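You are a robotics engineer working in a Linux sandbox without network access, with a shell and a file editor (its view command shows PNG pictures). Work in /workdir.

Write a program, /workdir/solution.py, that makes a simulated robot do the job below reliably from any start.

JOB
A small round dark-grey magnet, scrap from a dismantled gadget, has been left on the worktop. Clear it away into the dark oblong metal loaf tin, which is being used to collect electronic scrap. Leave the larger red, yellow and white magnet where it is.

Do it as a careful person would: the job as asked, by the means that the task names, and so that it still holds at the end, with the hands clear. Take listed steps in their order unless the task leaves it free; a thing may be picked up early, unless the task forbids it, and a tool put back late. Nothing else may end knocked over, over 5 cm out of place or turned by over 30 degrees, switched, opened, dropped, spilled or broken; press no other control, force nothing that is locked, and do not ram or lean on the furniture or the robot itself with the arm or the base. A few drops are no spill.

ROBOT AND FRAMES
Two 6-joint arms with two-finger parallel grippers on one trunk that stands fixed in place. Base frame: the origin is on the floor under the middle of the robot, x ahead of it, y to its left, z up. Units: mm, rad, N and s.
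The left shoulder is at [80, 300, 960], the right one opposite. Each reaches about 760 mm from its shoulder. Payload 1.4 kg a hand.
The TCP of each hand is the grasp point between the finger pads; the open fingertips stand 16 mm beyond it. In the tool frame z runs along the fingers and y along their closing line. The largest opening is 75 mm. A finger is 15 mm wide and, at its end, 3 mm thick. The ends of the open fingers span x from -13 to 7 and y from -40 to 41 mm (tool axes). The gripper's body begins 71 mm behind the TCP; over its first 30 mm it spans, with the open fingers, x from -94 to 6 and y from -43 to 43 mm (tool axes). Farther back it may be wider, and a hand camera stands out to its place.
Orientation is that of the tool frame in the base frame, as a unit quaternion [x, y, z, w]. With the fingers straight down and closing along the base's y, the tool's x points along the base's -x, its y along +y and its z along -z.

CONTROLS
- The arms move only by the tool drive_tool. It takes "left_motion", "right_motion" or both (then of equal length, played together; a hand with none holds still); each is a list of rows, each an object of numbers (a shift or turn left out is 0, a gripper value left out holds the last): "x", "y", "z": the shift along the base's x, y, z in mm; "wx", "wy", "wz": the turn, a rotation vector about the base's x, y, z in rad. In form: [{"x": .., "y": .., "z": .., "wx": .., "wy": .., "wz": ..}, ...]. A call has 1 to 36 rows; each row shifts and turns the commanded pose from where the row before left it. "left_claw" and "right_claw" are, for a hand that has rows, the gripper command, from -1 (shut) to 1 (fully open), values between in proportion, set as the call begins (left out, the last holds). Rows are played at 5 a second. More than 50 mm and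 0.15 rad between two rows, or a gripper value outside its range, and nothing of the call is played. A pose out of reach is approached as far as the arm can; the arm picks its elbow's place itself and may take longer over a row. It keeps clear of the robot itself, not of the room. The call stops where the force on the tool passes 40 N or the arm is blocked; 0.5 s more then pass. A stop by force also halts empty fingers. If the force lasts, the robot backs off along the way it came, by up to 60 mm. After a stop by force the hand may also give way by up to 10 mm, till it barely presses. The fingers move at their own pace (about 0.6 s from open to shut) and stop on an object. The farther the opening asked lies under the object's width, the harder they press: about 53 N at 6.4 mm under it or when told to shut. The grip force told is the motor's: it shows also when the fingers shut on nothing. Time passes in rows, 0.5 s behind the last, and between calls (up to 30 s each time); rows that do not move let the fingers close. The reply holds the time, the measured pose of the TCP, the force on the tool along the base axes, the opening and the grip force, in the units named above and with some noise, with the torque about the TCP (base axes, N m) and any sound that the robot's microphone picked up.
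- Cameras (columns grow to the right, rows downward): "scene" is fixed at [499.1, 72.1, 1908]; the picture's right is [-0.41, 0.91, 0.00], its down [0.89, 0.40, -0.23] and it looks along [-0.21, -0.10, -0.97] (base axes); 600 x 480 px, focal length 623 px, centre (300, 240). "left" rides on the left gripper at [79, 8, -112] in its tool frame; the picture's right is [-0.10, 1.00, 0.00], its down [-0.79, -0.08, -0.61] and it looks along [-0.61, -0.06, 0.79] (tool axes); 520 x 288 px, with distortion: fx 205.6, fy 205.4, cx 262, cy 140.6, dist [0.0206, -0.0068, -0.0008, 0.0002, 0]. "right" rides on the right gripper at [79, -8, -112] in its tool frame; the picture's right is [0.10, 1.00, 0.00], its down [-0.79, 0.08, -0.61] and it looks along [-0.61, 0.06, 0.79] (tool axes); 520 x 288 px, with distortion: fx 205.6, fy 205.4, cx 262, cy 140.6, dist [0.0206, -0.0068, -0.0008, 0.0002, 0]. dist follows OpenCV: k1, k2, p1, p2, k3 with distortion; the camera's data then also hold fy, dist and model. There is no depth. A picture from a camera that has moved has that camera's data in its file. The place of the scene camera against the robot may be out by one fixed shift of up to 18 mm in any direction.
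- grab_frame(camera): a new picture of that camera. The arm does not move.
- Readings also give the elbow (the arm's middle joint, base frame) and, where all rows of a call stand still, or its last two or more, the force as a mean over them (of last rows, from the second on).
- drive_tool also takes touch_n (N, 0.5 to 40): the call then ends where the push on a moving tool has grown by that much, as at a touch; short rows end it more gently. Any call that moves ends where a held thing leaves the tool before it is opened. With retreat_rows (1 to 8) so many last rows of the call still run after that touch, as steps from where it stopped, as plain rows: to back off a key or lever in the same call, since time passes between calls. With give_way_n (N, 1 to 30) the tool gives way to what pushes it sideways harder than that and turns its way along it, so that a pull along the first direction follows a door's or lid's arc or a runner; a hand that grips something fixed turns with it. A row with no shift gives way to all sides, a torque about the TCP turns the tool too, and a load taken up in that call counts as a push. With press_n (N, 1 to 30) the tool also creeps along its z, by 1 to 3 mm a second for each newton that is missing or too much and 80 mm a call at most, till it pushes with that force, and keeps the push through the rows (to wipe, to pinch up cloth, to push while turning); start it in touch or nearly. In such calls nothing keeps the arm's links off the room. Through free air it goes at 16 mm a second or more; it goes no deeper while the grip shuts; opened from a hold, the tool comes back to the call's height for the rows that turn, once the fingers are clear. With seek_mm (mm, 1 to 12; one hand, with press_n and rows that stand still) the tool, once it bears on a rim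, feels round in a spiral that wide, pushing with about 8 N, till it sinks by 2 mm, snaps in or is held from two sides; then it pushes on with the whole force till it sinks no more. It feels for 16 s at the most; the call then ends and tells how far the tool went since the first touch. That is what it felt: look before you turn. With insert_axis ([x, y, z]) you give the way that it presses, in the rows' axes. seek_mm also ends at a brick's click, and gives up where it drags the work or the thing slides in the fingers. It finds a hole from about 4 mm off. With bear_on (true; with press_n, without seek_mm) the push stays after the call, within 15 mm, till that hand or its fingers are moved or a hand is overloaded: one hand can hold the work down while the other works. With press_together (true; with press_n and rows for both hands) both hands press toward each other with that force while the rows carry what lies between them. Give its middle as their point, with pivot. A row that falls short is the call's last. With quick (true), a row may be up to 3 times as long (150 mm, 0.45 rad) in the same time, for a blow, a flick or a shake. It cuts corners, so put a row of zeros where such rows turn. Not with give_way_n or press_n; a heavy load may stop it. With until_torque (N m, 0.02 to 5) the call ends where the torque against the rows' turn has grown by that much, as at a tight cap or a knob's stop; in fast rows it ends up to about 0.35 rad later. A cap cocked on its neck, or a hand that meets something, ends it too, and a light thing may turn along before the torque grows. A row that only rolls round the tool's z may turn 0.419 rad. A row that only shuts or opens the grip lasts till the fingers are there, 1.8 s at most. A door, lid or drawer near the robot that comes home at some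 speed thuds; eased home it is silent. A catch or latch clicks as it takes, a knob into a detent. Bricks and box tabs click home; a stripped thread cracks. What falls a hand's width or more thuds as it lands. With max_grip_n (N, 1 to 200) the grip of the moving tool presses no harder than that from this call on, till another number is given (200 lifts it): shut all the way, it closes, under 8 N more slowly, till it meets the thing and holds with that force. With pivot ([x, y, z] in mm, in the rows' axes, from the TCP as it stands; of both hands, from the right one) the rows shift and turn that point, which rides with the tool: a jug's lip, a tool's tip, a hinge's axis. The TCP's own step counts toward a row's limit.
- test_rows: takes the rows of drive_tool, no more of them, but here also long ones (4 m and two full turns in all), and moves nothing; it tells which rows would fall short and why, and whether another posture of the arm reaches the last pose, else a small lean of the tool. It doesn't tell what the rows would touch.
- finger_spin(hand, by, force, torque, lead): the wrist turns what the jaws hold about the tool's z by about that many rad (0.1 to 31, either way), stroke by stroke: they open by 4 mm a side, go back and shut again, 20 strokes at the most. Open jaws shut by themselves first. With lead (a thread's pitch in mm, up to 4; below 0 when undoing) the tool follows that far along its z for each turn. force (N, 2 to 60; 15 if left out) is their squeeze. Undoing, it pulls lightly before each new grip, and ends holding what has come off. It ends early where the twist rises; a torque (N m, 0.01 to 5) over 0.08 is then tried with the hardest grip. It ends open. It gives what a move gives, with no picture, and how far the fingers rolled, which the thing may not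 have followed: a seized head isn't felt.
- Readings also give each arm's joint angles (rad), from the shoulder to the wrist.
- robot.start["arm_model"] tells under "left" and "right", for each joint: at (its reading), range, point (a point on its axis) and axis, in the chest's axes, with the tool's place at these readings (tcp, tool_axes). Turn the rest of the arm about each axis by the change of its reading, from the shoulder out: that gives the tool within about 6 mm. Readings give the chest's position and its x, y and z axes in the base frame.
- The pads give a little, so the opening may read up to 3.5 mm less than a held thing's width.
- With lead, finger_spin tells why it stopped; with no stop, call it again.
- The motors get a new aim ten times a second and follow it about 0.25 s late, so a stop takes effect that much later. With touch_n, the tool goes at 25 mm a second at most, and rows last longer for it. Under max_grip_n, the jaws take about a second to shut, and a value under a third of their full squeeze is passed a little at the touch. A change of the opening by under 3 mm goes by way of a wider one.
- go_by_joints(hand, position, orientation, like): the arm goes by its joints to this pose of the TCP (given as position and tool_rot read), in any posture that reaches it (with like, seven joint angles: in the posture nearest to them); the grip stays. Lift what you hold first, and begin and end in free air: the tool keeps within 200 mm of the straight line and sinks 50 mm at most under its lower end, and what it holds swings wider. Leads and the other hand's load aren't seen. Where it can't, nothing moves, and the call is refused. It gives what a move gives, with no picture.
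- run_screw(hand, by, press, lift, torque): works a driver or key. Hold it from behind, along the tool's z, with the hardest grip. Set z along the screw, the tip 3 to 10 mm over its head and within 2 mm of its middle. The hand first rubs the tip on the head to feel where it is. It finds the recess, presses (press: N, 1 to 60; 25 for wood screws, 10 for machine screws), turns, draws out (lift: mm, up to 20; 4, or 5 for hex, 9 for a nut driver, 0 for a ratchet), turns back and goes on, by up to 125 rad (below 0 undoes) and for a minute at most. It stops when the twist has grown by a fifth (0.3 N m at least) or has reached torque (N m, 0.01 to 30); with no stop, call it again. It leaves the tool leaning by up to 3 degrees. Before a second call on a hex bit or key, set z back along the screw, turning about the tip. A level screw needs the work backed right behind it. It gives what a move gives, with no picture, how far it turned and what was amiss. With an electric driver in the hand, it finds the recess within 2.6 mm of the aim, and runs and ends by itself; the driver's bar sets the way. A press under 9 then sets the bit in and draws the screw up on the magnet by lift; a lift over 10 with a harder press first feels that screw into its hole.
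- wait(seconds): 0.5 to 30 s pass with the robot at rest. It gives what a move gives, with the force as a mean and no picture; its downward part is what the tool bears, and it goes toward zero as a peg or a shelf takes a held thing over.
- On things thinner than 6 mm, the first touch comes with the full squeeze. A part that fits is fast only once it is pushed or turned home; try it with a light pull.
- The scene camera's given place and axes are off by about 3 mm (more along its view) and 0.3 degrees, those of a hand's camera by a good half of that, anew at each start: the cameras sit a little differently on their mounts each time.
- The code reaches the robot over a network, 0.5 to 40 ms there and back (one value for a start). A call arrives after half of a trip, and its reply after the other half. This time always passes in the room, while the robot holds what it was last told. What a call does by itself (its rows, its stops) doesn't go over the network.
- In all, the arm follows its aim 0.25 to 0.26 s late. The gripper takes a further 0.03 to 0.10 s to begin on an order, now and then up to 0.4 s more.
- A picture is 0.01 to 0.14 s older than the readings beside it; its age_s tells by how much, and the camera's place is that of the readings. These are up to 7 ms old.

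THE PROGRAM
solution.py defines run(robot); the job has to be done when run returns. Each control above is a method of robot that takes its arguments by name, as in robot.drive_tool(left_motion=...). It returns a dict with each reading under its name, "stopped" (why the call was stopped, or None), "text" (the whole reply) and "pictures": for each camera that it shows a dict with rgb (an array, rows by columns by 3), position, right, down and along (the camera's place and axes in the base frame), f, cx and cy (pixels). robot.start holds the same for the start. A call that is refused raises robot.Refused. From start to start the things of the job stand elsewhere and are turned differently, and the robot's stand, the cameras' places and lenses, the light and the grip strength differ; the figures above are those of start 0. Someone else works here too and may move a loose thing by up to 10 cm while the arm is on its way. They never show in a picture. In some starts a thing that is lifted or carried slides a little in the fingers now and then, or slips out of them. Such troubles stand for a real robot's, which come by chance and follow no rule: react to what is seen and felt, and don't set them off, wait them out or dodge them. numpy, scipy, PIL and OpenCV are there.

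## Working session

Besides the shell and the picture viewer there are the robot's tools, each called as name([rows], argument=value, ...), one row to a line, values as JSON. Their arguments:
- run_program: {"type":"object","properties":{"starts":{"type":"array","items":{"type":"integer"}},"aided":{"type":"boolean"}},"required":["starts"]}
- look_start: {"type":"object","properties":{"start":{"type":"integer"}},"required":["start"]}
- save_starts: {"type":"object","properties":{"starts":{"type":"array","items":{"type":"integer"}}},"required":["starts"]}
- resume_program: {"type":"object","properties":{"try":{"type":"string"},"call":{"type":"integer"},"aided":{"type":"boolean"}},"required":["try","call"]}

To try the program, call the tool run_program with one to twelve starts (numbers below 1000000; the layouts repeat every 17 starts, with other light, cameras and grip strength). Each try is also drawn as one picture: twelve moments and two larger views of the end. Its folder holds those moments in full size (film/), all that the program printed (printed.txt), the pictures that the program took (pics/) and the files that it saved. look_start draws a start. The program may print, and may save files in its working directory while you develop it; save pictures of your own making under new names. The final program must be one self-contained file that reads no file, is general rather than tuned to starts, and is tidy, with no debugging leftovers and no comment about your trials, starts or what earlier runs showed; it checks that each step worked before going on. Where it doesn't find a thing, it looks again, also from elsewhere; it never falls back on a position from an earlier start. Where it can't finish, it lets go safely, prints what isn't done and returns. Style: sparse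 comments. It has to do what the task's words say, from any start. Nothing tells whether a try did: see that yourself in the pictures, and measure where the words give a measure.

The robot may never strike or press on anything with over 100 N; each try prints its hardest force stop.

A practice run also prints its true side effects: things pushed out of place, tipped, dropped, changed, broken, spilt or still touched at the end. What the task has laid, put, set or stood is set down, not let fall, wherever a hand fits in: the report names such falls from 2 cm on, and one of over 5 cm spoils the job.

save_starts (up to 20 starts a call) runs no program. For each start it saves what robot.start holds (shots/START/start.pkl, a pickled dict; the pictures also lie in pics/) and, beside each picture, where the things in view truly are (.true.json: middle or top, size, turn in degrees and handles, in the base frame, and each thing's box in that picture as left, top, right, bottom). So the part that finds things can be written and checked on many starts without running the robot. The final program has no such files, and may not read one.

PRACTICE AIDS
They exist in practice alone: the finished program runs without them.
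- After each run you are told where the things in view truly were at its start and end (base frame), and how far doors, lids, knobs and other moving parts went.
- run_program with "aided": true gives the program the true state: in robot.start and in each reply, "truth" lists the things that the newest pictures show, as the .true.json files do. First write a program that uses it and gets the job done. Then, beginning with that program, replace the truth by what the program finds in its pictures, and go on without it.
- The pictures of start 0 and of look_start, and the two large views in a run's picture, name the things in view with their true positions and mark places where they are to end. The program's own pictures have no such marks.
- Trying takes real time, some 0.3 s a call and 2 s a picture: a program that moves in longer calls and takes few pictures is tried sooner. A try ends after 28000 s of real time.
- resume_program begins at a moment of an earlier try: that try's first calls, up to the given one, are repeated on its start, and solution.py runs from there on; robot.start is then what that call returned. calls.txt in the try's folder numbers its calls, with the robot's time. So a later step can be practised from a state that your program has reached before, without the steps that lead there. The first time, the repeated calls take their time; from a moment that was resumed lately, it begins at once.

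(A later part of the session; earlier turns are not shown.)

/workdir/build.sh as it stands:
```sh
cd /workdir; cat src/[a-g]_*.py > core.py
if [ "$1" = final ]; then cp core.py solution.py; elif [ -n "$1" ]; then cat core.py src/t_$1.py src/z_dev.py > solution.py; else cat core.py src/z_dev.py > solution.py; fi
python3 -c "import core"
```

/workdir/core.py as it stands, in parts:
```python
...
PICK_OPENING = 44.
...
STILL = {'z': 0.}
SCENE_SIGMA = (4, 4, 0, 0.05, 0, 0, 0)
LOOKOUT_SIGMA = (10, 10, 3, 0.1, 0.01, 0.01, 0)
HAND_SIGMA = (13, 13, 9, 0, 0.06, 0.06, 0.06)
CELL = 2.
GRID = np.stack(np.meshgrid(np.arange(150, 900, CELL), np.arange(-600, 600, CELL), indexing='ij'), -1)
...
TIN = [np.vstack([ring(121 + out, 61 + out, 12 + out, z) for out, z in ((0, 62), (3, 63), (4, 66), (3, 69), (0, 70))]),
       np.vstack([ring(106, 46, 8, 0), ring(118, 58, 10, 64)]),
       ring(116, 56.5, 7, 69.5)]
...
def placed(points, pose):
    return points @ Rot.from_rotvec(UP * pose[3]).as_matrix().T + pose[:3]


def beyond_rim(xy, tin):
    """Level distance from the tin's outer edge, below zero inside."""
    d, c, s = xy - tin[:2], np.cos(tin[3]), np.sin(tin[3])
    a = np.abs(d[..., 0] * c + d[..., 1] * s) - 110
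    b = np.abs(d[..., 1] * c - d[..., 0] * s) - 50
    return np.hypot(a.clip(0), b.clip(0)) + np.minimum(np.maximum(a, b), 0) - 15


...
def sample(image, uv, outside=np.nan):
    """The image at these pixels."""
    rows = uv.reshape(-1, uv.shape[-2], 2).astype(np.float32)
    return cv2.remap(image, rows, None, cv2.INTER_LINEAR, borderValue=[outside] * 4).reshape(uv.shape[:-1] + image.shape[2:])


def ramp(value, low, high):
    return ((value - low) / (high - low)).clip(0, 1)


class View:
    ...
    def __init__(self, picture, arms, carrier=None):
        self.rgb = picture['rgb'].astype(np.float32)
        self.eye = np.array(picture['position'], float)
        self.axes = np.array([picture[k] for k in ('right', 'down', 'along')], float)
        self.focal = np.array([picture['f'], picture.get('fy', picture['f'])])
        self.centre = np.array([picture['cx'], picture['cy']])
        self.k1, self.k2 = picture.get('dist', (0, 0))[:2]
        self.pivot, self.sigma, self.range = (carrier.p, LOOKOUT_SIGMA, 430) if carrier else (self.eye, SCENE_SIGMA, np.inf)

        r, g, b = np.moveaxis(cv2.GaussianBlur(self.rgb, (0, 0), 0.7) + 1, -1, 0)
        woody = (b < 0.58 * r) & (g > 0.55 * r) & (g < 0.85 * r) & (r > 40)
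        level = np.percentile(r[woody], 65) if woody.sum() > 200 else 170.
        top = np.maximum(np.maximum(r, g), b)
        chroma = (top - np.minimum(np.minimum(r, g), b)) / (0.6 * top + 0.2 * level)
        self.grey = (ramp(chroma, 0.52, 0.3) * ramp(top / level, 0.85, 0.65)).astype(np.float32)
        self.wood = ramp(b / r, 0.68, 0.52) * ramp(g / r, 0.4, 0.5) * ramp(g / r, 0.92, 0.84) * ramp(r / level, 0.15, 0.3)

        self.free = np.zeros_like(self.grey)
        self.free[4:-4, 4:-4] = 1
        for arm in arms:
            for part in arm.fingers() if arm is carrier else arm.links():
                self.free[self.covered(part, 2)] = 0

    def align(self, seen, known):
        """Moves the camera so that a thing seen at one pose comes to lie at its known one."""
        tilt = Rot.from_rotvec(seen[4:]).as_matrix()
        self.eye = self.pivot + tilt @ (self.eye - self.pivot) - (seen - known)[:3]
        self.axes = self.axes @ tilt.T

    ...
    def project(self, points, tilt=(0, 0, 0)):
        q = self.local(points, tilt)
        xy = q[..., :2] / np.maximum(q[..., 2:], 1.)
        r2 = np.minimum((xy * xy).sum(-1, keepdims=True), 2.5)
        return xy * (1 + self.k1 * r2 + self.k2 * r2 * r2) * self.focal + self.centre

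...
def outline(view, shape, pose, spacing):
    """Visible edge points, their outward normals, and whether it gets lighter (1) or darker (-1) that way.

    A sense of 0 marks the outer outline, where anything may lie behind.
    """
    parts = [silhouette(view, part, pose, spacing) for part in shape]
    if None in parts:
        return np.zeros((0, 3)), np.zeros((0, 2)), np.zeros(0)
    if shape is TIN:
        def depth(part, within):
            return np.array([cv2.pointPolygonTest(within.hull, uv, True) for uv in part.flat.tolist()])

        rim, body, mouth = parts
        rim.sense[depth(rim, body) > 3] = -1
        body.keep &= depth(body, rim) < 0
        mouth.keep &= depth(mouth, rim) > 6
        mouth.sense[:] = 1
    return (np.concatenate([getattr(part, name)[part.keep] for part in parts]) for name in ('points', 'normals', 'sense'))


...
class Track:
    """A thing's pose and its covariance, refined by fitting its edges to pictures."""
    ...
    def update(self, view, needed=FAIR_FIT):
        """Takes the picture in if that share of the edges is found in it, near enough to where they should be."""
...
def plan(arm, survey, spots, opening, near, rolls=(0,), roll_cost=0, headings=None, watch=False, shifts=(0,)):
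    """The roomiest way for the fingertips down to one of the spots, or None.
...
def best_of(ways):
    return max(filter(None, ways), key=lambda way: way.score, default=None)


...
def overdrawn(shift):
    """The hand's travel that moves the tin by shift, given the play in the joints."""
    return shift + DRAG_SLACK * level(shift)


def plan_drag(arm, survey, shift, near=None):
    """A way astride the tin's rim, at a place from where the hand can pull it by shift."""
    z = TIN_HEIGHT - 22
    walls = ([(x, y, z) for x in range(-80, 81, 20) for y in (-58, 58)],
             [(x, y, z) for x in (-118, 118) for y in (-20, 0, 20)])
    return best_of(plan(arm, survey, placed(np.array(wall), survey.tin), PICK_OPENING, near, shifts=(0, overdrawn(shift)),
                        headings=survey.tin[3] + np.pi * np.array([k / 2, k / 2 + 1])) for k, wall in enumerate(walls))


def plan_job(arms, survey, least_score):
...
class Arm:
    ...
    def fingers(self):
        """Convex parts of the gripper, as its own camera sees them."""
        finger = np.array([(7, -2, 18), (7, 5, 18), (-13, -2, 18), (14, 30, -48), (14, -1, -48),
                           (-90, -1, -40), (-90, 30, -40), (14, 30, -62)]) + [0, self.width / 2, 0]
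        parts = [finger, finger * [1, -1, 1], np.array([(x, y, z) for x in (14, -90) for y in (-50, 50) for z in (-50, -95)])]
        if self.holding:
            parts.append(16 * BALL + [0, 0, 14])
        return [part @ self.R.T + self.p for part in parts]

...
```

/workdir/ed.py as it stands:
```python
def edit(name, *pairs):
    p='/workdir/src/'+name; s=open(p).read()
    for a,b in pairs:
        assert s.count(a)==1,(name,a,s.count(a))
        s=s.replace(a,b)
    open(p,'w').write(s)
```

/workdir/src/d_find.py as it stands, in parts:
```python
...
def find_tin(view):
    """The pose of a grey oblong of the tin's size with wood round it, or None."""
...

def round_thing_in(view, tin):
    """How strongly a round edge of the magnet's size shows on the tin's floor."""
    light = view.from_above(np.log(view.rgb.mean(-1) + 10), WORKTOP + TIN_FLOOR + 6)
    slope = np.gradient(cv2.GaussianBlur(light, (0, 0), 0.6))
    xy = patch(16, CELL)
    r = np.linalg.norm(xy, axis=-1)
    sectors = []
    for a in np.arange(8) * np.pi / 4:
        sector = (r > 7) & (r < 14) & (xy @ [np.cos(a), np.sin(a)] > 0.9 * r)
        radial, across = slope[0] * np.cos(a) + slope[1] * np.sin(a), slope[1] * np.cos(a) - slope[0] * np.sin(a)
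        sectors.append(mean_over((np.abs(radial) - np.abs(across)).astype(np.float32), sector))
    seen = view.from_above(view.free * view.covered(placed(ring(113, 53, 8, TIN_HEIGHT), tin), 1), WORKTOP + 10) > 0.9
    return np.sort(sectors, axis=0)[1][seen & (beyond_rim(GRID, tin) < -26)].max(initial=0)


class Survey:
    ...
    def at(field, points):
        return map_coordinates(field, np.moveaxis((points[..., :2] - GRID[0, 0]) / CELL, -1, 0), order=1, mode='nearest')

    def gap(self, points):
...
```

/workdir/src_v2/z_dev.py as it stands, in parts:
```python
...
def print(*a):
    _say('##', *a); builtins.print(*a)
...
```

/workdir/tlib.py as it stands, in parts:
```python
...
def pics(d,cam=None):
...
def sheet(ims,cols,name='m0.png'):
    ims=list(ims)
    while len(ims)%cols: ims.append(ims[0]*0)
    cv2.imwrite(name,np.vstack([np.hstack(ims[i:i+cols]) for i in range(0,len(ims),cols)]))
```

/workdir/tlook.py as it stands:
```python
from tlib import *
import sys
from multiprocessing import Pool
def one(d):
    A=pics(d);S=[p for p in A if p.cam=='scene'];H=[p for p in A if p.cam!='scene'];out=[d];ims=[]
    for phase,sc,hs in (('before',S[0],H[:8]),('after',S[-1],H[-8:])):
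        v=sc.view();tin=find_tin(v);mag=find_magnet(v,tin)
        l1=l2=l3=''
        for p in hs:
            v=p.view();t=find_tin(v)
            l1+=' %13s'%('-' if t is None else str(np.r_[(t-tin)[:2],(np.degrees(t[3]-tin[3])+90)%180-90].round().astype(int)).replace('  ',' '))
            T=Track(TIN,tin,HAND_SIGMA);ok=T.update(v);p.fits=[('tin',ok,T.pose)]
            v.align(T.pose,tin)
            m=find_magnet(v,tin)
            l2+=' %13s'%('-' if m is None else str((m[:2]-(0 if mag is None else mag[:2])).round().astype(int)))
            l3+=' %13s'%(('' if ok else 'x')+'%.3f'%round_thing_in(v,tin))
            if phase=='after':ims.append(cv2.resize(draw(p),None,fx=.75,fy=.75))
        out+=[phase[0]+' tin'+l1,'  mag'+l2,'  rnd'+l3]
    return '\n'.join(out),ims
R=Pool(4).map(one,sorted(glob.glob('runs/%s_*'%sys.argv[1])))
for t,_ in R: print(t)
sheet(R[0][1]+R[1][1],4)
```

```bash
cd /workdir && python3 - <<'E'
from ed import edit
edit('c_view.py',("""    return cv2.remap(image, rows, None, cv2.INTER_LINEAR, borderValue=[outside] * 4).reshape(uv.shape[:-1] + image.shape[2:])
""","""    values = cv2.remap(image, rows, None, cv2.INTER_LINEAR, borderValue=[outside] * 4)
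    return values.reshape(uv.shape[:-1] + image.shape[2:])
"""),
("""        self.pivot, self.sigma, self.range = (carrier.p, LOOKOUT_SIGMA, 430) if carrier else (self.eye, SCENE_SIGMA, np.inf)
""","""        self.pivot = carrier.p if carrier else self.eye
        self.sigma, self.range = (LOOKOUT_SIGMA, 430) if carrier else (SCENE_SIGMA, np.inf)
"""),
("""        self.wood = ramp(b / r, 0.68, 0.52) * ramp(g / r, 0.4, 0.5) * ramp(g / r, 0.92, 0.84) * ramp(r / level, 0.15, 0.3)
""","""        brown = ramp(b / r, 0.68, 0.52) * ramp(g / r, 0.4, 0.5) * ramp(g / r, 0.92, 0.84)
        self.wood = brown * ramp(r / level, 0.15, 0.3)
"""),
("""    return (np.concatenate([getattr(part, name)[part.keep] for part in parts]) for name in ('points', 'normals', 'sense'))
""","""    return [np.concatenate([getattr(part, name)[part.keep] for part in parts])
            for name in ('points', 'normals', 'sense')]
"""))
edit('d_find.py',("""        return map_coordinates(field, np.moveaxis((points[..., :2] - GRID[0, 0]) / CELL, -1, 0), order=1, mode='nearest')
""","""        cells = np.moveaxis((points[..., :2] - GRID[0, 0]) / CELL, -1, 0)
        return map_coordinates(field, cells, order=1, mode='nearest')
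"""))
edit('e_plan.py',("""    return best_of(plan(arm, survey, placed(np.array(wall), survey.tin), PICK_OPENING, near, shifts=(0, overdrawn(shift)),
                        headings=survey.tin[3] + np.pi * np.array([k / 2, k / 2 + 1])) for k, wall in enumerate(walls))
""","""    return best_of(plan(arm, survey, placed(np.array(wall), survey.tin), PICK_OPENING, near,
                        headings=survey.tin[3] + np.pi * np.array([k / 2, k / 2 + 1]), shifts=(0, overdrawn(shift)))
                   for k, wall in enumerate(walls))
"""))
edit('f_arm.py',("""        parts = [finger, finger * [1, -1, 1], np.array([(x, y, z) for x in (14, -90) for y in (-50, 50) for z in (-50, -95)])]
""","""        body = np.array([(x, y, z) for x in (14, -90) for y in (-50, 50) for z in (-50, -95)])
        parts = [finger, finger * [1, -1, 1], body]
"""))
E
cat > src/t_drop.py <<'E'

_drive = Arm.drive
_state = {'n': 0}
def _drive2(self, rows, **o):
    if self.holding and _state['n'] >= 0:
        rng = _state.setdefault('rng', np.random.default_rng(int(self.robot.start['pictures']['scene']['rgb'].sum())))
        k = _state.setdefault('k', int(rng.choice([1, 1, 2, 2, 2, 2, 2, 3])))
        if _state['n'] == k:
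            _state['n'] = -1
            cut = int(rng.integers(0, len(rows) - 1))
            print('forced drop', k, cut, len(rows))
            if cut: _drive(self, rows[:cut])
            self.robot.drive_tool(**{self.side + '_motion': rows[cut:cut + 2], self.side + '_claw': -0.1})
            return _drive(self, rows[cut + 2:] + [STILL] * 5, **{self.side + '_claw': -1})
        _state['n'] += 1
    _drive(self, rows, **o)
Arm.drive = _drive2
E
sh build.sh drop; awk 'length>120' core.py
```

```text
(no output)
```

run_program(starts=[0,1,2,3,4,5,6,7,9,12,13,16], aided=true)

```text
start 0: the program ran to its end; ended at 82 s after 53 calls; force stops 0; side effects: none; picture: runs/020_start0/film.png
truly, at the start (base frame, mm): fridge magnet middle [388.0, -70.0, 916.0], turned 9.0 degrees; loaf tin middle [389.0, 141.0, 945.0], turned 90.0 degrees; dish cloth middle [499.0, 509.0, 911.0]; fridge magnet middle [500.0, -230.0, 916.0], turned -180.0 degrees; sponge middle [660.0, 210.0, 926.0]; left top drawer middle [522.0, -585.0, 761.0], slid to 0.0 (shut 0.0, open 420.0)
truly, at the end (base frame, mm): fridge magnet middle [425.0, 46.0, 924.0], turned 72.0 degrees; loaf tin middle [389.0, 141.0, 945.0], turned 90.0 degrees; dish cloth middle [499.0, 509.0, 911.0]; fridge magnet middle [500.0, -230.0, 916.0], turned -180.0 degrees; teaspoon middle [660.0, -480.0, 917.0], turned -165.0 degrees; left top drawer middle [522.0, -585.0, 761.0], slid to 0.0 (shut 0.0, open 420.0); coaster middle [660.0, -320.0, 913.0], turned -180.0 degrees
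truly, parts that move: left top drawer slides from 0 (shut) to 420 (open) mm: 0 at the start, 0 to 0 on the way, 0 at the end
forced drop 3 0 3
Setback: the magnet slipped out of the fingers.
Done: the small magnet lies in the tin.

start 1: the program ran to its end; ended at 320 s after 200 calls; force stops 0; side effects: none; picture: runs/020_start1/film.png
truly, at the start (base frame, mm): fridge magnet middle [582.0, -154.0, 916.0], turned 1.0 degrees; loaf tin middle [475.0, 152.0, 945.0], turned 68.0 degrees; fridge magnet middle [550.0, -230.0, 916.0], turned -180.0 degrees; dish cloth middle [549.0, 509.0, 911.0]; sponge middle [710.0, 210.0, 926.0]; coaster middle [710.0, -320.0, 913.0], turned -180.0 degrees; left top drawer middle [572.0, -585.0, 761.0], slid to 0.0 (shut 0.0, open 420.0)
truly, at the end (base frame, mm): fridge magnet middle [458.0, 122.0, 924.0], turned -44.0 degrees; loaf tin middle [476.0, 167.0, 945.0], turned 73.0 degrees; dish cloth middle [549.0, 509.0, 911.0]; fridge magnet middle [550.0, -230.0, 916.0], turned -180.0 degrees
truly, parts that move: left top drawer slides from 0 (shut) to 420 (open) mm: 0 at the start, 0 to 0 on the way, 0 at the end; kitchen scale tare button slides from 0 (shut) to 2 (open) mm: -0 at the start, -0 to -0 on the way, -0 at the end
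forced drop 2 8 11
Setback: the magnet slipped out of the fingers.
Setback: the magnet is not to be seen.
Setback: the magnet is not to be seen.
Done: the small magnet lies in the tin.

start 2: the program ran to its end; ended at 114 s after 85 calls; force stops 0; side effects: none; picture: runs/020_start2/film.png
truly, at the start (base frame, mm): fridge magnet middle [621.0, -175.0, 916.0], turned 103.0 degrees; loaf tin middle [532.0, 103.0, 945.0], turned 78.0 degrees; fridge magnet middle [600.0, -230.0, 916.0], turned -180.0 degrees; dish cloth middle [599.0, 509.0, 911.0]; left top drawer middle [622.0, -585.0, 761.0], slid to 0.0 (shut 0.0, open 420.0)
truly, at the end (base frame, mm): fridge magnet middle [559.0, 9.0, 920.0], turned 168.0 degrees; loaf tin middle [545.0, 49.0, 945.0], turned 78.0 degrees; dish cloth middle [599.0, 509.0, 911.0]; fridge magnet middle [600.0, -230.0, 916.0], turned -180.0 degrees
truly, parts that move: left top drawer slides from 0 (shut) to 420 (open) mm: 0 at the start, 0 to 0 on the way, 0 at the end
forced drop 2 0 11
Setback: the magnet slipped out of the fingers.
Done: the small magnet lies in the tin.

start 3: the program ran to its end; ended at 226 s after 144 calls; force stops 0; side effects: none; picture: runs/020_start3/film.png
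truly, at the start (base frame, mm): fridge magnet middle [529.0, -52.0, 916.0], turned -175.0 degrees; loaf tin middle [485.0, 127.0, 945.0], turned -108.0 degrees; fridge magnet middle [550.0, -280.0, 916.0], turned -180.0 degrees; dish cloth middle [549.0, 459.0, 911.0]; sponge middle [710.0, 160.0, 926.0]; coaster middle [710.0, -370.0, 913.0], turned -180.0 degrees
truly, at the end (base frame, mm): fridge magnet middle [476.0, 109.0, 920.0], turned -112.0 degrees; loaf tin middle [483.0, 147.0, 945.0], turned -108.0 degrees; dish cloth middle [549.0, 459.0, 911.0]; fridge magnet middle [550.0, -280.0, 916.0], turned -180.0 degrees
forced drop 3 7 16
Setback: the magnet slipped out of the fingers.
Setback: the magnet is not to be seen.
Done: the small magnet lies in the tin.

start 4: the program ran to its end; ended at 158 s after 124 calls; force stops 0; side effects: none; picture: runs/020_start4/film.png
truly, at the start (base frame, mm): fridge magnet middle [646.0, -82.0, 916.0], turned -137.0 degrees; loaf tin middle [553.0, 211.0, 945.0], turned -85.0 degrees; fridge magnet middle [600.0, -230.0, 916.0], turned -180.0 degrees; dish cloth middle [599.0, 509.0, 911.0]; left top drawer middle [622.0, -585.0, 761.0], slid to 0.0 (shut 0.0, open 420.0)
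truly, at the end (base frame, mm): fridge magnet middle [573.0, 173.0, 920.0], turned -73.0 degrees; loaf tin middle [553.0, 211.0, 945.0], turned -85.0 degrees; dish cloth middle [599.0, 509.0, 911.0]; fridge magnet middle [600.0, -230.0, 916.0], turned -180.0 degrees
truly, parts that move: left top drawer slides from 0 (shut) to 420 (open) mm: 0 at the start, 0 to 0 on the way, 0 at the end; kitchen scale tare button slides from 0 (shut) to 2 (open) mm: -0 at the start, -0 to -0 on the way, -0 at the end; pantry cupboard door turns from 0 (shut) to 100 (open) degrees: 0 at the start, 0 to 0 on the way, 0 at the end
forced drop 2 0 3
Setback: the magnet slipped out of the fingers.
Done: the small magnet lies in the tin.

start 5: the program ran to its end; ended at 112 s after 83 calls; force stops 0; side effects: none; picture: runs/020_start5/film.png
truly, at the start (base frame, mm): fridge magnet middle [592.0, -130.0, 916.0], turned 124.0 degrees; loaf tin middle [459.0, 174.0, 945.0], turned 20.0 degrees; fridge magnet middle [550.0, -230.0, 916.0], turned -180.0 degrees; dish cloth middle [549.0, 509.0, 911.0]; coaster middle [710.0, -320.0, 913.0], turned -180.0 degrees
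truly, at the end (base frame, mm): fridge magnet middle [486.0, 113.0, 920.0], turned 102.0 degrees; loaf tin middle [504.0, 124.0, 945.0], turned 19.0 degrees; dish cloth middle [549.0, 509.0, 911.0]; fridge magnet middle [550.0, -230.0, 916.0], turned -180.0 degrees
truly, parts that move: kitchen scale tare button slides from 0 (shut) to 2 (open) mm: -0 at the start, -0 to -0 on the way, -0 at the end
forced drop 2 1 16
Setback: the magnet slipped out of the fingers.
Done: the small magnet lies in the tin.

start 6: the program ran to its end; ended at 96 s after 59 calls; force stops 0; side effects: none; picture: runs/020_start6/film.png
truly, at the start (base frame, mm): fridge magnet middle [473.0, -171.0, 916.0], turned -31.0 degrees; loaf tin middle [514.0, -32.0, 945.0], turned 18.0 degrees; fridge magnet middle [550.0, -230.0, 916.0], turned -180.0 degrees; dish cloth middle [549.0, 509.0, 911.0]; sponge middle [710.0, 210.0, 926.0]
truly, at the end (base frame, mm): fridge magnet middle [435.0, -86.0, 921.0], turned 4.0 degrees; loaf tin middle [514.0, -32.0, 945.0], turned 18.0 degrees; dish cloth middle [549.0, 509.0, 911.0]; fridge magnet middle [550.0, -230.0, 916.0], turned -180.0 degrees
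forced drop 3 1 4
Setback: the magnet slipped out of the fingers.
Done: the small magnet lies in the tin.

start 7: the program ran to its end; ended at 106 s after 83 calls; force stops 0; side effects: none; picture: runs/020_start7/film.png
truly, at the start (base frame, mm): fridge magnet middle [460.0, -119.0, 916.0], turned -177.0 degrees; loaf tin middle [593.0, 35.0, 945.0], turned 99.0 degrees; fridge magnet middle [600.0, -230.0, 916.0], turned -180.0 degrees; dish cloth middle [599.0, 509.0, 911.0]; left top drawer middle [622.0, -585.0, 761.0], slid to 0.0 (shut 0.0, open 420.0)
truly, at the end (base frame, mm): fridge magnet middle [616.0, 70.0, 920.0], turned -128.0 degrees; loaf tin middle [592.0, 36.0, 945.0], turned 99.0 degrees; dish cloth middle [599.0, 509.0, 911.0]; fridge magnet middle [600.0, -230.0, 916.0], turned -180.0 degrees
truly, parts that move: left top drawer slides from 0 (shut) to 420 (open) mm: 0 at the start, 0 to 0 on the way, 0 at the end
forced drop 1 1 9
Setback: the magnet slipped out of the fingers.
Done: the small magnet lies in the tin.

start 9: the program ran to its end; ended at 93 s after 58 calls; force stops 0; side effects: none; picture: runs/020_start9/film.png
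truly, at the start (base frame, mm): fridge magnet middle [521.0, -119.0, 916.0], turned -169.0 degrees; loaf tin middle [512.0, 90.0, 945.0], turned -110.0 degrees; fridge magnet middle [600.0, -180.0, 916.0], turned -180.0 degrees; dish cloth middle [599.0, 559.0, 911.0]; left top drawer middle [622.0, -535.0, 761.0], slid to 0.0 (shut 0.0, open 420.0)
truly, at the end (base frame, mm): fridge magnet middle [475.0, 29.0, 921.0], turned -180.0 degrees; loaf tin middle [512.0, 90.0, 945.0], turned -110.0 degrees; dish cloth middle [599.0, 559.0, 911.0]; fridge magnet middle [600.0, -180.0, 916.0], turned -180.0 degrees
truly, parts that move: left top drawer slides from 0 (shut) to 420 (open) mm: 0 at the start, 0 to 0 on the way, 0 at the end
forced drop 3 0 3
Setback: the magnet slipped out of the fingers.
Done: the small magnet lies in the tin.

start 12: the program ran to its end; ended at 108 s after 83 calls; force stops 0; side effects: none; picture: runs/020_start12/film.png
truly, at the start (base frame, mm): fridge magnet middle [617.0, -180.0, 916.0], turned 157.0 degrees; loaf tin middle [494.0, 76.0, 945.0], turned 141.0 degrees; fridge magnet middle [550.0, -230.0, 916.0], turned -180.0 degrees; dish cloth middle [549.0, 509.0, 911.0]; sponge middle [710.0, 210.0, 926.0]; coaster middle [710.0, -320.0, 913.0], turned -180.0 degrees
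truly, at the end (base frame, mm): fridge magnet middle [469.0, 126.0, 920.0], turned 177.0 degrees; loaf tin middle [493.0, 76.0, 945.0], turned 142.0 degrees; dish cloth middle [549.0, 509.0, 911.0]; fridge magnet middle [550.0, -230.0, 916.0], turned -180.0 degrees
truly, parts that move: kitchen scale tare button slides from 0 (shut) to 2 (open) mm: -0 at the start, -0 to -0 on the way, -0 at the end; left top drawer slides from 0 (shut) to 420 (open) mm: 0 at the start, 0 to 0 on the way, 0 at the end
forced drop 1 0 10
Setback: the magnet slipped out of the fingers.
Done: the small magnet lies in the tin.

start 13: the program ran to its end; ended at 113 s after 86 calls; force stops 0; side effects: none; picture: runs/020_start13/film.png
truly, at the start (base frame, mm): fridge magnet middle [564.0, 9.0, 916.0], turned 142.0 degrees; loaf tin middle [550.0, 110.0, 945.0], turned -180.0 degrees; dish cloth middle [549.0, 509.0, 911.0]; sponge middle [710.0, 210.0, 926.0]
truly, at the end (base frame, mm): fridge magnet middle [511.0, 102.0, 920.0], turned 83.0 degrees; loaf tin middle [550.0, 110.0, 945.0], turned -180.0 degrees; dish cloth middle [549.0, 509.0, 911.0]; fridge magnet middle [550.0, -230.0, 916.0], turned -180.0 degrees
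forced drop 2 2 9
Setback: the magnet slipped out of the fingers.
Done: the small magnet lies in the tin.

start 16: the program ran to its end; ended at 494 s after 242 calls; force stops 0; side effects: none; picture: runs/020_start16/film.png
truly, at the start (base frame, mm): fridge magnet middle [627.0, -52.0, 916.0], turned -107.0 degrees; loaf tin middle [466.0, 66.0, 945.0], turned -58.0 degrees; fridge magnet middle [550.0, -280.0, 916.0], turned -180.0 degrees; dish cloth middle [549.0, 459.0, 911.0]; sponge middle [710.0, 160.0, 926.0]; coaster middle [710.0, -370.0, 913.0], turned -180.0 degrees
truly, at the end (base frame, mm): fridge magnet middle [627.0, -52.0, 916.0], turned -107.0 degrees; loaf tin middle [508.0, 4.0, 945.0], turned -58.0 degrees; dish cloth middle [549.0, 459.0, 911.0]; fridge magnet middle [550.0, -280.0, 916.0], turned -180.0 degrees
Setback: something on the worktop has been moved.
Setback: the magnet is not to be seen.
Setback: the magnet is not to be seen.
Setback: the magnet is not to be seen.
Setback: the magnet is not to be seen.
Setback: the magnet is not to be seen.
Setback: the magnet is not to be seen.
Setback: the magnet is not to be seen.
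Setback: the magnet is not to be seen.
Setback: the magnet is not to be seen.
Setback: the magnet is not to be seen.
Setback: the magnet is not to be seen.
Setback: the magnet is not to be seen.
Not done: the small magnet has not been seen in the tin.
```

```bash
cd /workdir && cat > tv.py <<'E'
from tlib import *
import sys
A=pics(sys.argv[1]);k=[i for i,p in enumerate(A) if p.cam=='scene' and p.parked][int(sys.argv[2])]
m=np.array([float(x) for x in sys.argv[3].split(',')]+[917.])
ims=[]
for p in A[k:k+9]:
    v=p.view();im=p.pic['rgb'][...,::-1].copy();uv=v.project(m).round().astype(int)
    cv2.circle(im,tuple(uv.tolist()),22,(255,0,255),1)
    if p.cam=='scene':
        im=np.pad(im,((150,150),(150,150),(0,0)))[uv[1]+150-72:uv[1]+150+72,uv[0]+150-130:uv[0]+150+130];im=cv2.resize(im,(520,288))
    ims.append(cv2.resize(im,None,fx=.85,fy=.85))
sheet(ims,3)
E
python3 tv.py runs/020_start16 1 627,-52; grep -vE "^  [0-9]+ |TRUTH" runs/020_start16/out.txt | sed -n 8,40p | cut -c1-100
```

```text
   changed 9964.00
## Setback: something on the worktop has been moved.
   fit tin True 1.00 0.84 [500.6   8.  910. ] [121.5  -0.    0.   -0. ] sd [0.6 0.7 0.  0.4 0.  0.  
   fit mag False 0.73 0.41 [ 652. -532.  910.] [0. 0. 0. 0.] sd [4.  4.  0.  2.9 0.  0.  0. ]
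   fit flip False 0.64 0.13 [ 652. -532.  910.] [0. 0. 0. 0.] sd [4.  4.  0.  2.9 0.  0.  0. ]
   round 0.0015
   fit tin True 0.94 1.07 [506.1   0.8 911.1] [121.5   0.3   1.6  -2.2] sd [2.9 2.  2.4 0.  0.5 0.7 
   round 0.0060
   fit tin True 0.83 1.52 [507.4  -3.8 910.5] [121.5   1.    3.   -2.1] sd [1.2 1.7 2.3 0.  0.6 0.7 
   round 0.0062
   fit tin True 0.90 0.84 [508.1   5.3 909.4] [121.5   0.8   0.2  -1.7] sd [4.5 4.3 4.3 0.  1.2 1.3 
   round 0.0018
   fit tin True 0.97 1.77 [509.   -3.3 910.1] [121.5   1.1   4.2  -2. ] sd [0.5 0.6 1.4 0.  0.3 0.5 
   round 0.0010
   fit tin True 0.90 1.01 [507.6   5.8 904. ] [121.5  -0.7  -1.6  -0.1] sd [6.1 2.4 3.3 0.  0.4 0.5 
   round 0.0000
   fit tin True 0.91 1.58 [511.4  -3.5 909. ] [121.5   0.8  -3.3  -0.6] sd [1.9 2.9 1.2 0.  0.5 0.5 
   round 0.0000
   fit tin True 0.99 1.03 [510.5   4.1 910.4] [121.5  -0.3  -2.1  -0.1] sd [5.8 2.7 6.2 0.  1.  0.9 
   round 0.0000
   fit tin True 0.93 1.39 [506.7  -3.8 904.4] [121.5  -0.2  -2.4  -0.5] sd [3.2 3.3 1.6 0.  0.7 0.6 
   round 0.0076
## Setback: the magnet is not to be seen.
   fit tin True 1.00 0.84 [500.6   8.  910. ] [121.5  -0.    0.   -0. ] sd [0.6 0.7 0.  0.4 0.  0.  
   fit mag False 0.77 0.49 [ 652. -532.  910.] [0. 0. 0. 0.] sd [4.  4.  0.  2.9 0.  0.  0. ]
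   fit flip False 0.50 0.12 [ 652. -532.  910.] [0. 0. 0. 0.] sd [4.  4.  0.  2.9 0.  0.  0. ]
   round 0.0009
   fit tin True 0.91 1.08 [506.4   0.6 911.6] [121.5   0.2   1.5  -2.2] sd [2.7 2.2 2.4 0.  0.5 0.7 
   round 0.0071
   fit tin True 0.82 1.51 [506.7  -3.8 910.5] [121.5   1.    3.1  -2. ] sd [1.2 1.7 2.3 0.  0.6 0.7 
   round 0.0069
   fit tin True 0.91 0.82 [508.1   7.  909.8] [121.5   0.9   0.5  -1.7] sd [4.8 4.4 4.6 0.  1.3 1.3 
   round 0.0000
```

View /workdir/m0.png

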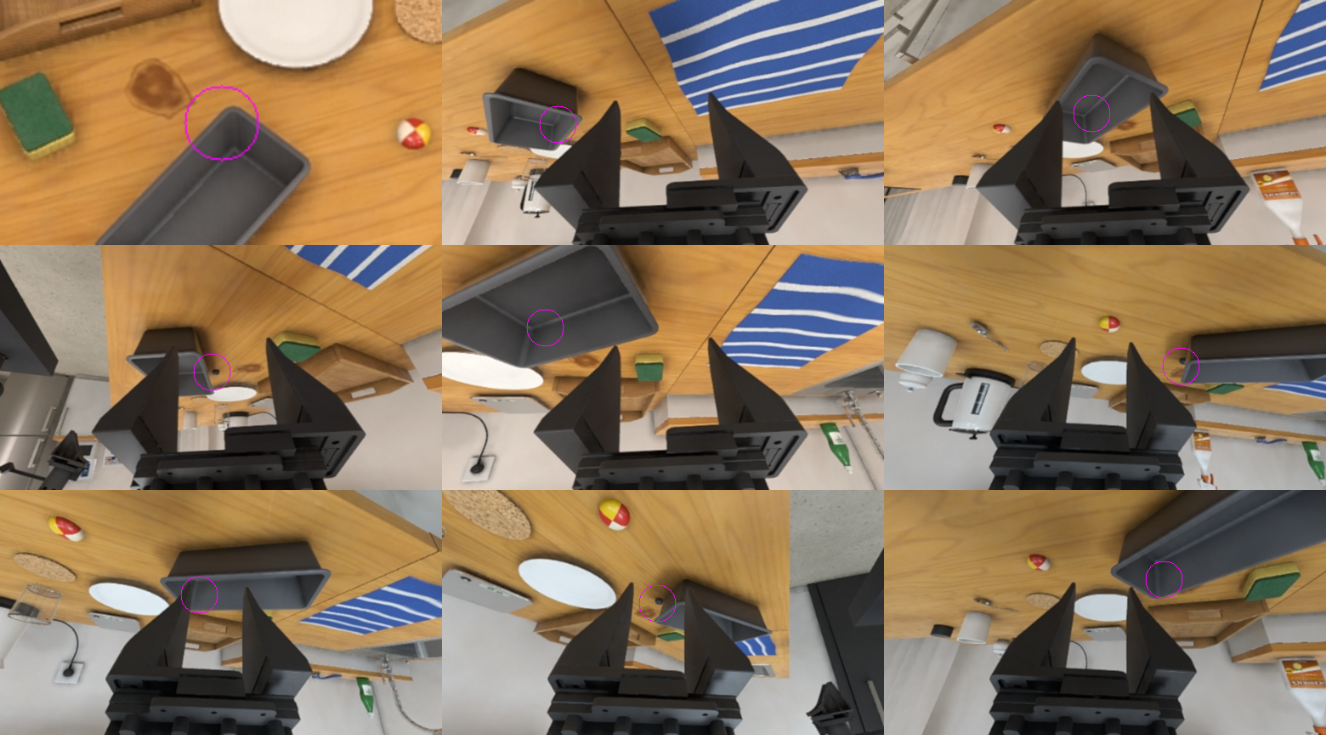

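```bash
cd /workdir && for s in 1 3; do grep -E "TRUTH|##" runs/020_start$s/out.txt | grep -vE ", (9[3-9][0-9]|10[0-9][0-9])\.0\], .*frid" | grep -E -B1 -A2 "slipped" | cut -c1-90; grep -E "fit (mag|flip) True.* 9(09|10)\.[0-9 ]\]" runs/020_start$s/out.txt | cut -c1-70 | head -4; done
```

```text
   TRUTH ('frid', [466.0, 14.0, 920.0], -44.0, 98)
## Setback: the magnet slipped out of the fingers.
   TRUTH ('loaf', [475.0, 154.0, 945.0], 69.0, 0)
   TRUTH ('loaf', [475.0, 195.0, 947.0], 70.0, 1)
   fit mag True 1.00 0.08 [ 574.  -149.7  910. ] [ 0. -0.  0. -0.] sd 
   fit mag True 0.95 0.28 [463.3  20.2 909.6] [-0.2  0.  -0.  -0. ] sd
   fit mag True 0.97 0.31 [464.3  18.5 910.8] [ 0.1 -0.1  0.1 -0. ] sd
   TRUTH ('frid', [459.0, 2.0, 916.0], -104.0, 180)
## Setback: the magnet slipped out of the fingers.
## Setback: the magnet is not to be seen.
   TRUTH ('loaf', [483.0, 147.0, 945.0], -108.0, 0)
   fit mag True 1.00 0.09 [532.3 -47.8 910. ] [-0. -0.  0. -0.] sd [0.
   fit flip True 0.97 0.40 [462.6   2.6 909.7] [-0.2  0.  -0.  -0. ] s
   fit mag True 1.00 0.34 [465.4   3.8 910. ] [ 0.  0.  0. -0.] sd [0.
```

```bash
cd /workdir && python3 tv.py runs/020_start1 1 466,14 && cp m0.png m1.png && python3 tv.py runs/020_start3 1 459,2 && python3 -c "
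import cv2,numpy as np
a,b=cv2.imread('m1.png'),cv2.imread('m0.png');cv2.imwrite('m0.png',cv2.resize(np.vstack([a,b]),None,fx=.85,fy=.85))"
```

```text
(no output)
```

View /workdir/m0.png

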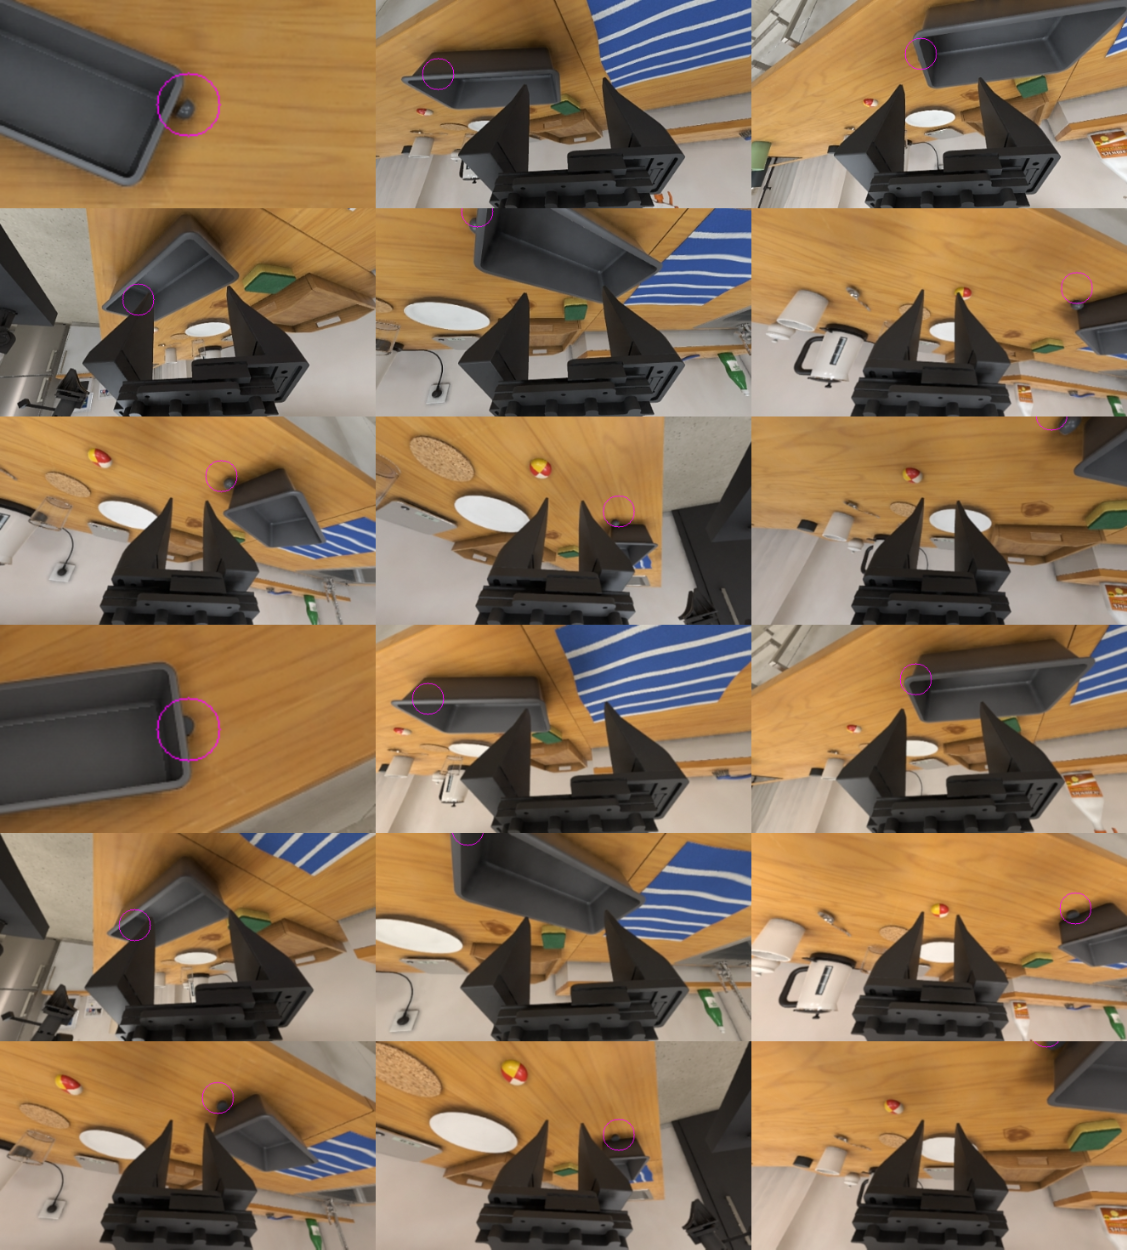

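```bash
cd /workdir && for s in 0 6 9 1 3 16; do echo -n "$s: "; grep round runs/020_start$s/out.txt | awk '{printf "%d ",$2*1000}' | cut -c1-330; echo; done
```

```text
0: 1 43 25 54 3 0 5 3 0 

6: 43 0 4 0 4 0 0 0 1 

9: 31 0 0 0 5 1 2 0 3 

1: 0 0 3 3 4 10 2 0 5 0 3 6 6 9 1 0 0 3 0 3 10 1 9 0 0 0 6 0 3 11 6 0 27 22 

3: 1 0 11 3 7 3 5 0 0 0 0 20 0 3 12 8 0 48 

16: 1 6 6 1 1 0 0 0 7 0 7 6 0 3 0 0 0 5 1 7 9 0 1 0 0 0 0 0 3 6 4 2 0 0 0 1 1 6 4 1 1 0 0 0 1 0 4 4 0 1 0 0 0 4 1 8 8 2 3 0 0 0 5 0 3 7 6 0 0 0 0 0 0 5 8 0 1 0 0 0 1 0 5 5 1 0 0 0 0 6 1 2 1 0 1 0 0 0 3 1 3 7 0 1 0 0 0 1 
```

```bash
cd /workdir && cat src/t_look.py; python3 tlook.py 009 2>&1 | grep -E "rnd|runs" | sed 's/  */ /g' | paste - - - | cut -c1-150
```

```text
_run0 = run
def run(robot):
    import copy
    def tour(job):
        job.stand_back()
        for v in job.views(job.look()): pass
    job = Job(robot); tour(job)
    for _ in range(6):
        try:
            if job.take_survey(): break
            job.advance()
        except Setback as e: print(e)
    tour(job)
runs/009_start0	 rnd 0.007 0.004 0.003 0.000 0.000 0.002 0.009 0.000	 rnd 0.019 0.031 0.013 0.000 0.000 0.027 0.008 0.000
runs/009_start1	 rnd 0.008 0.005 0.007 0.004 0.004 0.003 0.000 0.001	 rnd 0.011 0.018 0.010 0.006 0.003 0.004 0.003 0.003
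runs/009_start12	 rnd 0.002 0.002 0.004 0.007 0.000 0.000 0.000 0.000	 rnd 0.019 0.014 0.007 0.024 0.000 0.000 0.000 0.000
runs/009_start13	 rnd 0.002 0.001 0.003 0.007 0.000 0.001 0.000 0.004	 rnd 0.004 0.009 0.034 0.050 0.000 0.000 0.000 0.000
runs/009_start16	 rnd 0.005 0.002 0.006 0.004 0.000 0.000 0.001 0.002	 rnd 0.028 0.008 0.025 0.020 0.000 0.000 0.000 0.015
runs/009_start4	 rnd 0.014 0.000 0.001 0.002 0.000 0.000 x0.000 0.001	 rnd 0.009 0.000 0.025 0.026 0.000 0.000 0.004 0.000
runs/009_start6	 rnd 0.000 0.003 0.000 0.011 0.000 0.001 0.000 0.001	 rnd 0.000 0.001 0.000 0.017 0.010 0.012 0.031 0.024
runs/009_start9	 rnd 0.000 0.017 0.015 0.005 0.005 0.002 0.000 0.005	 rnd 0.000 0.018 0.027 0.013 0.009 0.024 0.002 0.012
```

```bash
cd /workdir && python3 - <<'E'
from ed import edit
edit('d_find.py',('''def round_thing_in(view, tin):
    """How strongly a round edge of the magnet's size shows on the tin's floor."""''','''def round_edges(view, tin):
    """A map of how strongly a round edge of the magnet's size shows on the tin's floor."""'''),
("""    return np.sort(sectors, axis=0)[1][seen & (beyond_rim(GRID, tin) < -26)].max(initial=0)
""","""    strength = np.sort(sectors, axis=0)[1].clip(0) * (seen & (beyond_rim(GRID, tin) < -26))
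    return cv2.dilate(strength, np.ones((3, 3), np.uint8))
"""))
E
sh build.sh
cat > trnd.py <<'E'
import os
os.environ['OMP_NUM_THREADS']='1';os.environ['OPENBLAS_NUM_THREADS']='1'
from tlib import *
from multiprocessing import Pool
cv2.setNumThreads(1)
def one(d):
    A=pics(d);out=[]
    ks=[i for i,p in enumerate(A) if p.cam=='scene' and len(A)>=i+9 and all(q.cam!='scene' for q in A[i+1:i+9])][:5]
    for k in ks:
        v=A[k].view();tin=find_tin(v);S=round_edges(v,tin);M=[]
        for p in A[k+1:k+9]:
            v=p.view();T=Track(TIN,tin,HAND_SIGMA)
            if T.update(v): v.align(T.pose,tin);M.append(round_edges(v,tin))
        M=np.sort(M,axis=0)
        out.append('[s%d sum%d 2nd%d]'%(1000*S.max(),1000*M.sum(0).max(),1000*M[-2].max()))
    return d[5:]+' '+' '.join(out)
print('\n'.join(Pool(2).map(one,sorted(glob.glob('runs/009_*'))+['runs/020_start%d'%i for i in (0,6,9,1,3,16)],1)))
E
python3 trnd.py
```

```text
009_start0 [s0 sum9 2nd2] [s68 sum45 2nd13]
009_start1 [s0 sum17 2nd6] [s32 sum25 2nd7]
009_start12 [s4 sum8 2nd2] [s32 sum37 2nd13]
009_start13 [s1 sum7 2nd0] [s53 sum88 2nd34]
009_start16 [s1 sum8 2nd2] [s28 sum58 2nd23]
009_start4 [s0 sum14 2nd0] [s31 sum48 2nd22]
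009_start6 [s0 sum10 2nd0] [s33 sum73 2nd23]
009_start9 [s2 sum21 2nd9] [s26 sum55 2nd17]
020_start0 [s1 sum98 2nd43]
020_start6 [s43 sum4 2nd0]
020_start9 [s31 sum5 2nd1]
020_start1 [s0 sum10 2nd3] [s5 sum14 2nd6] [s3 sum10 2nd1]
020_start3 [s0 sum11 2nd1] [s0 sum22 2nd6]
020_start16 [s1 sum7 2nd2] [s0 sum7 2nd2] [s1 sum10 2nd1] [s0 sum11 2nd4] [s1 sum5 2nd0]
```

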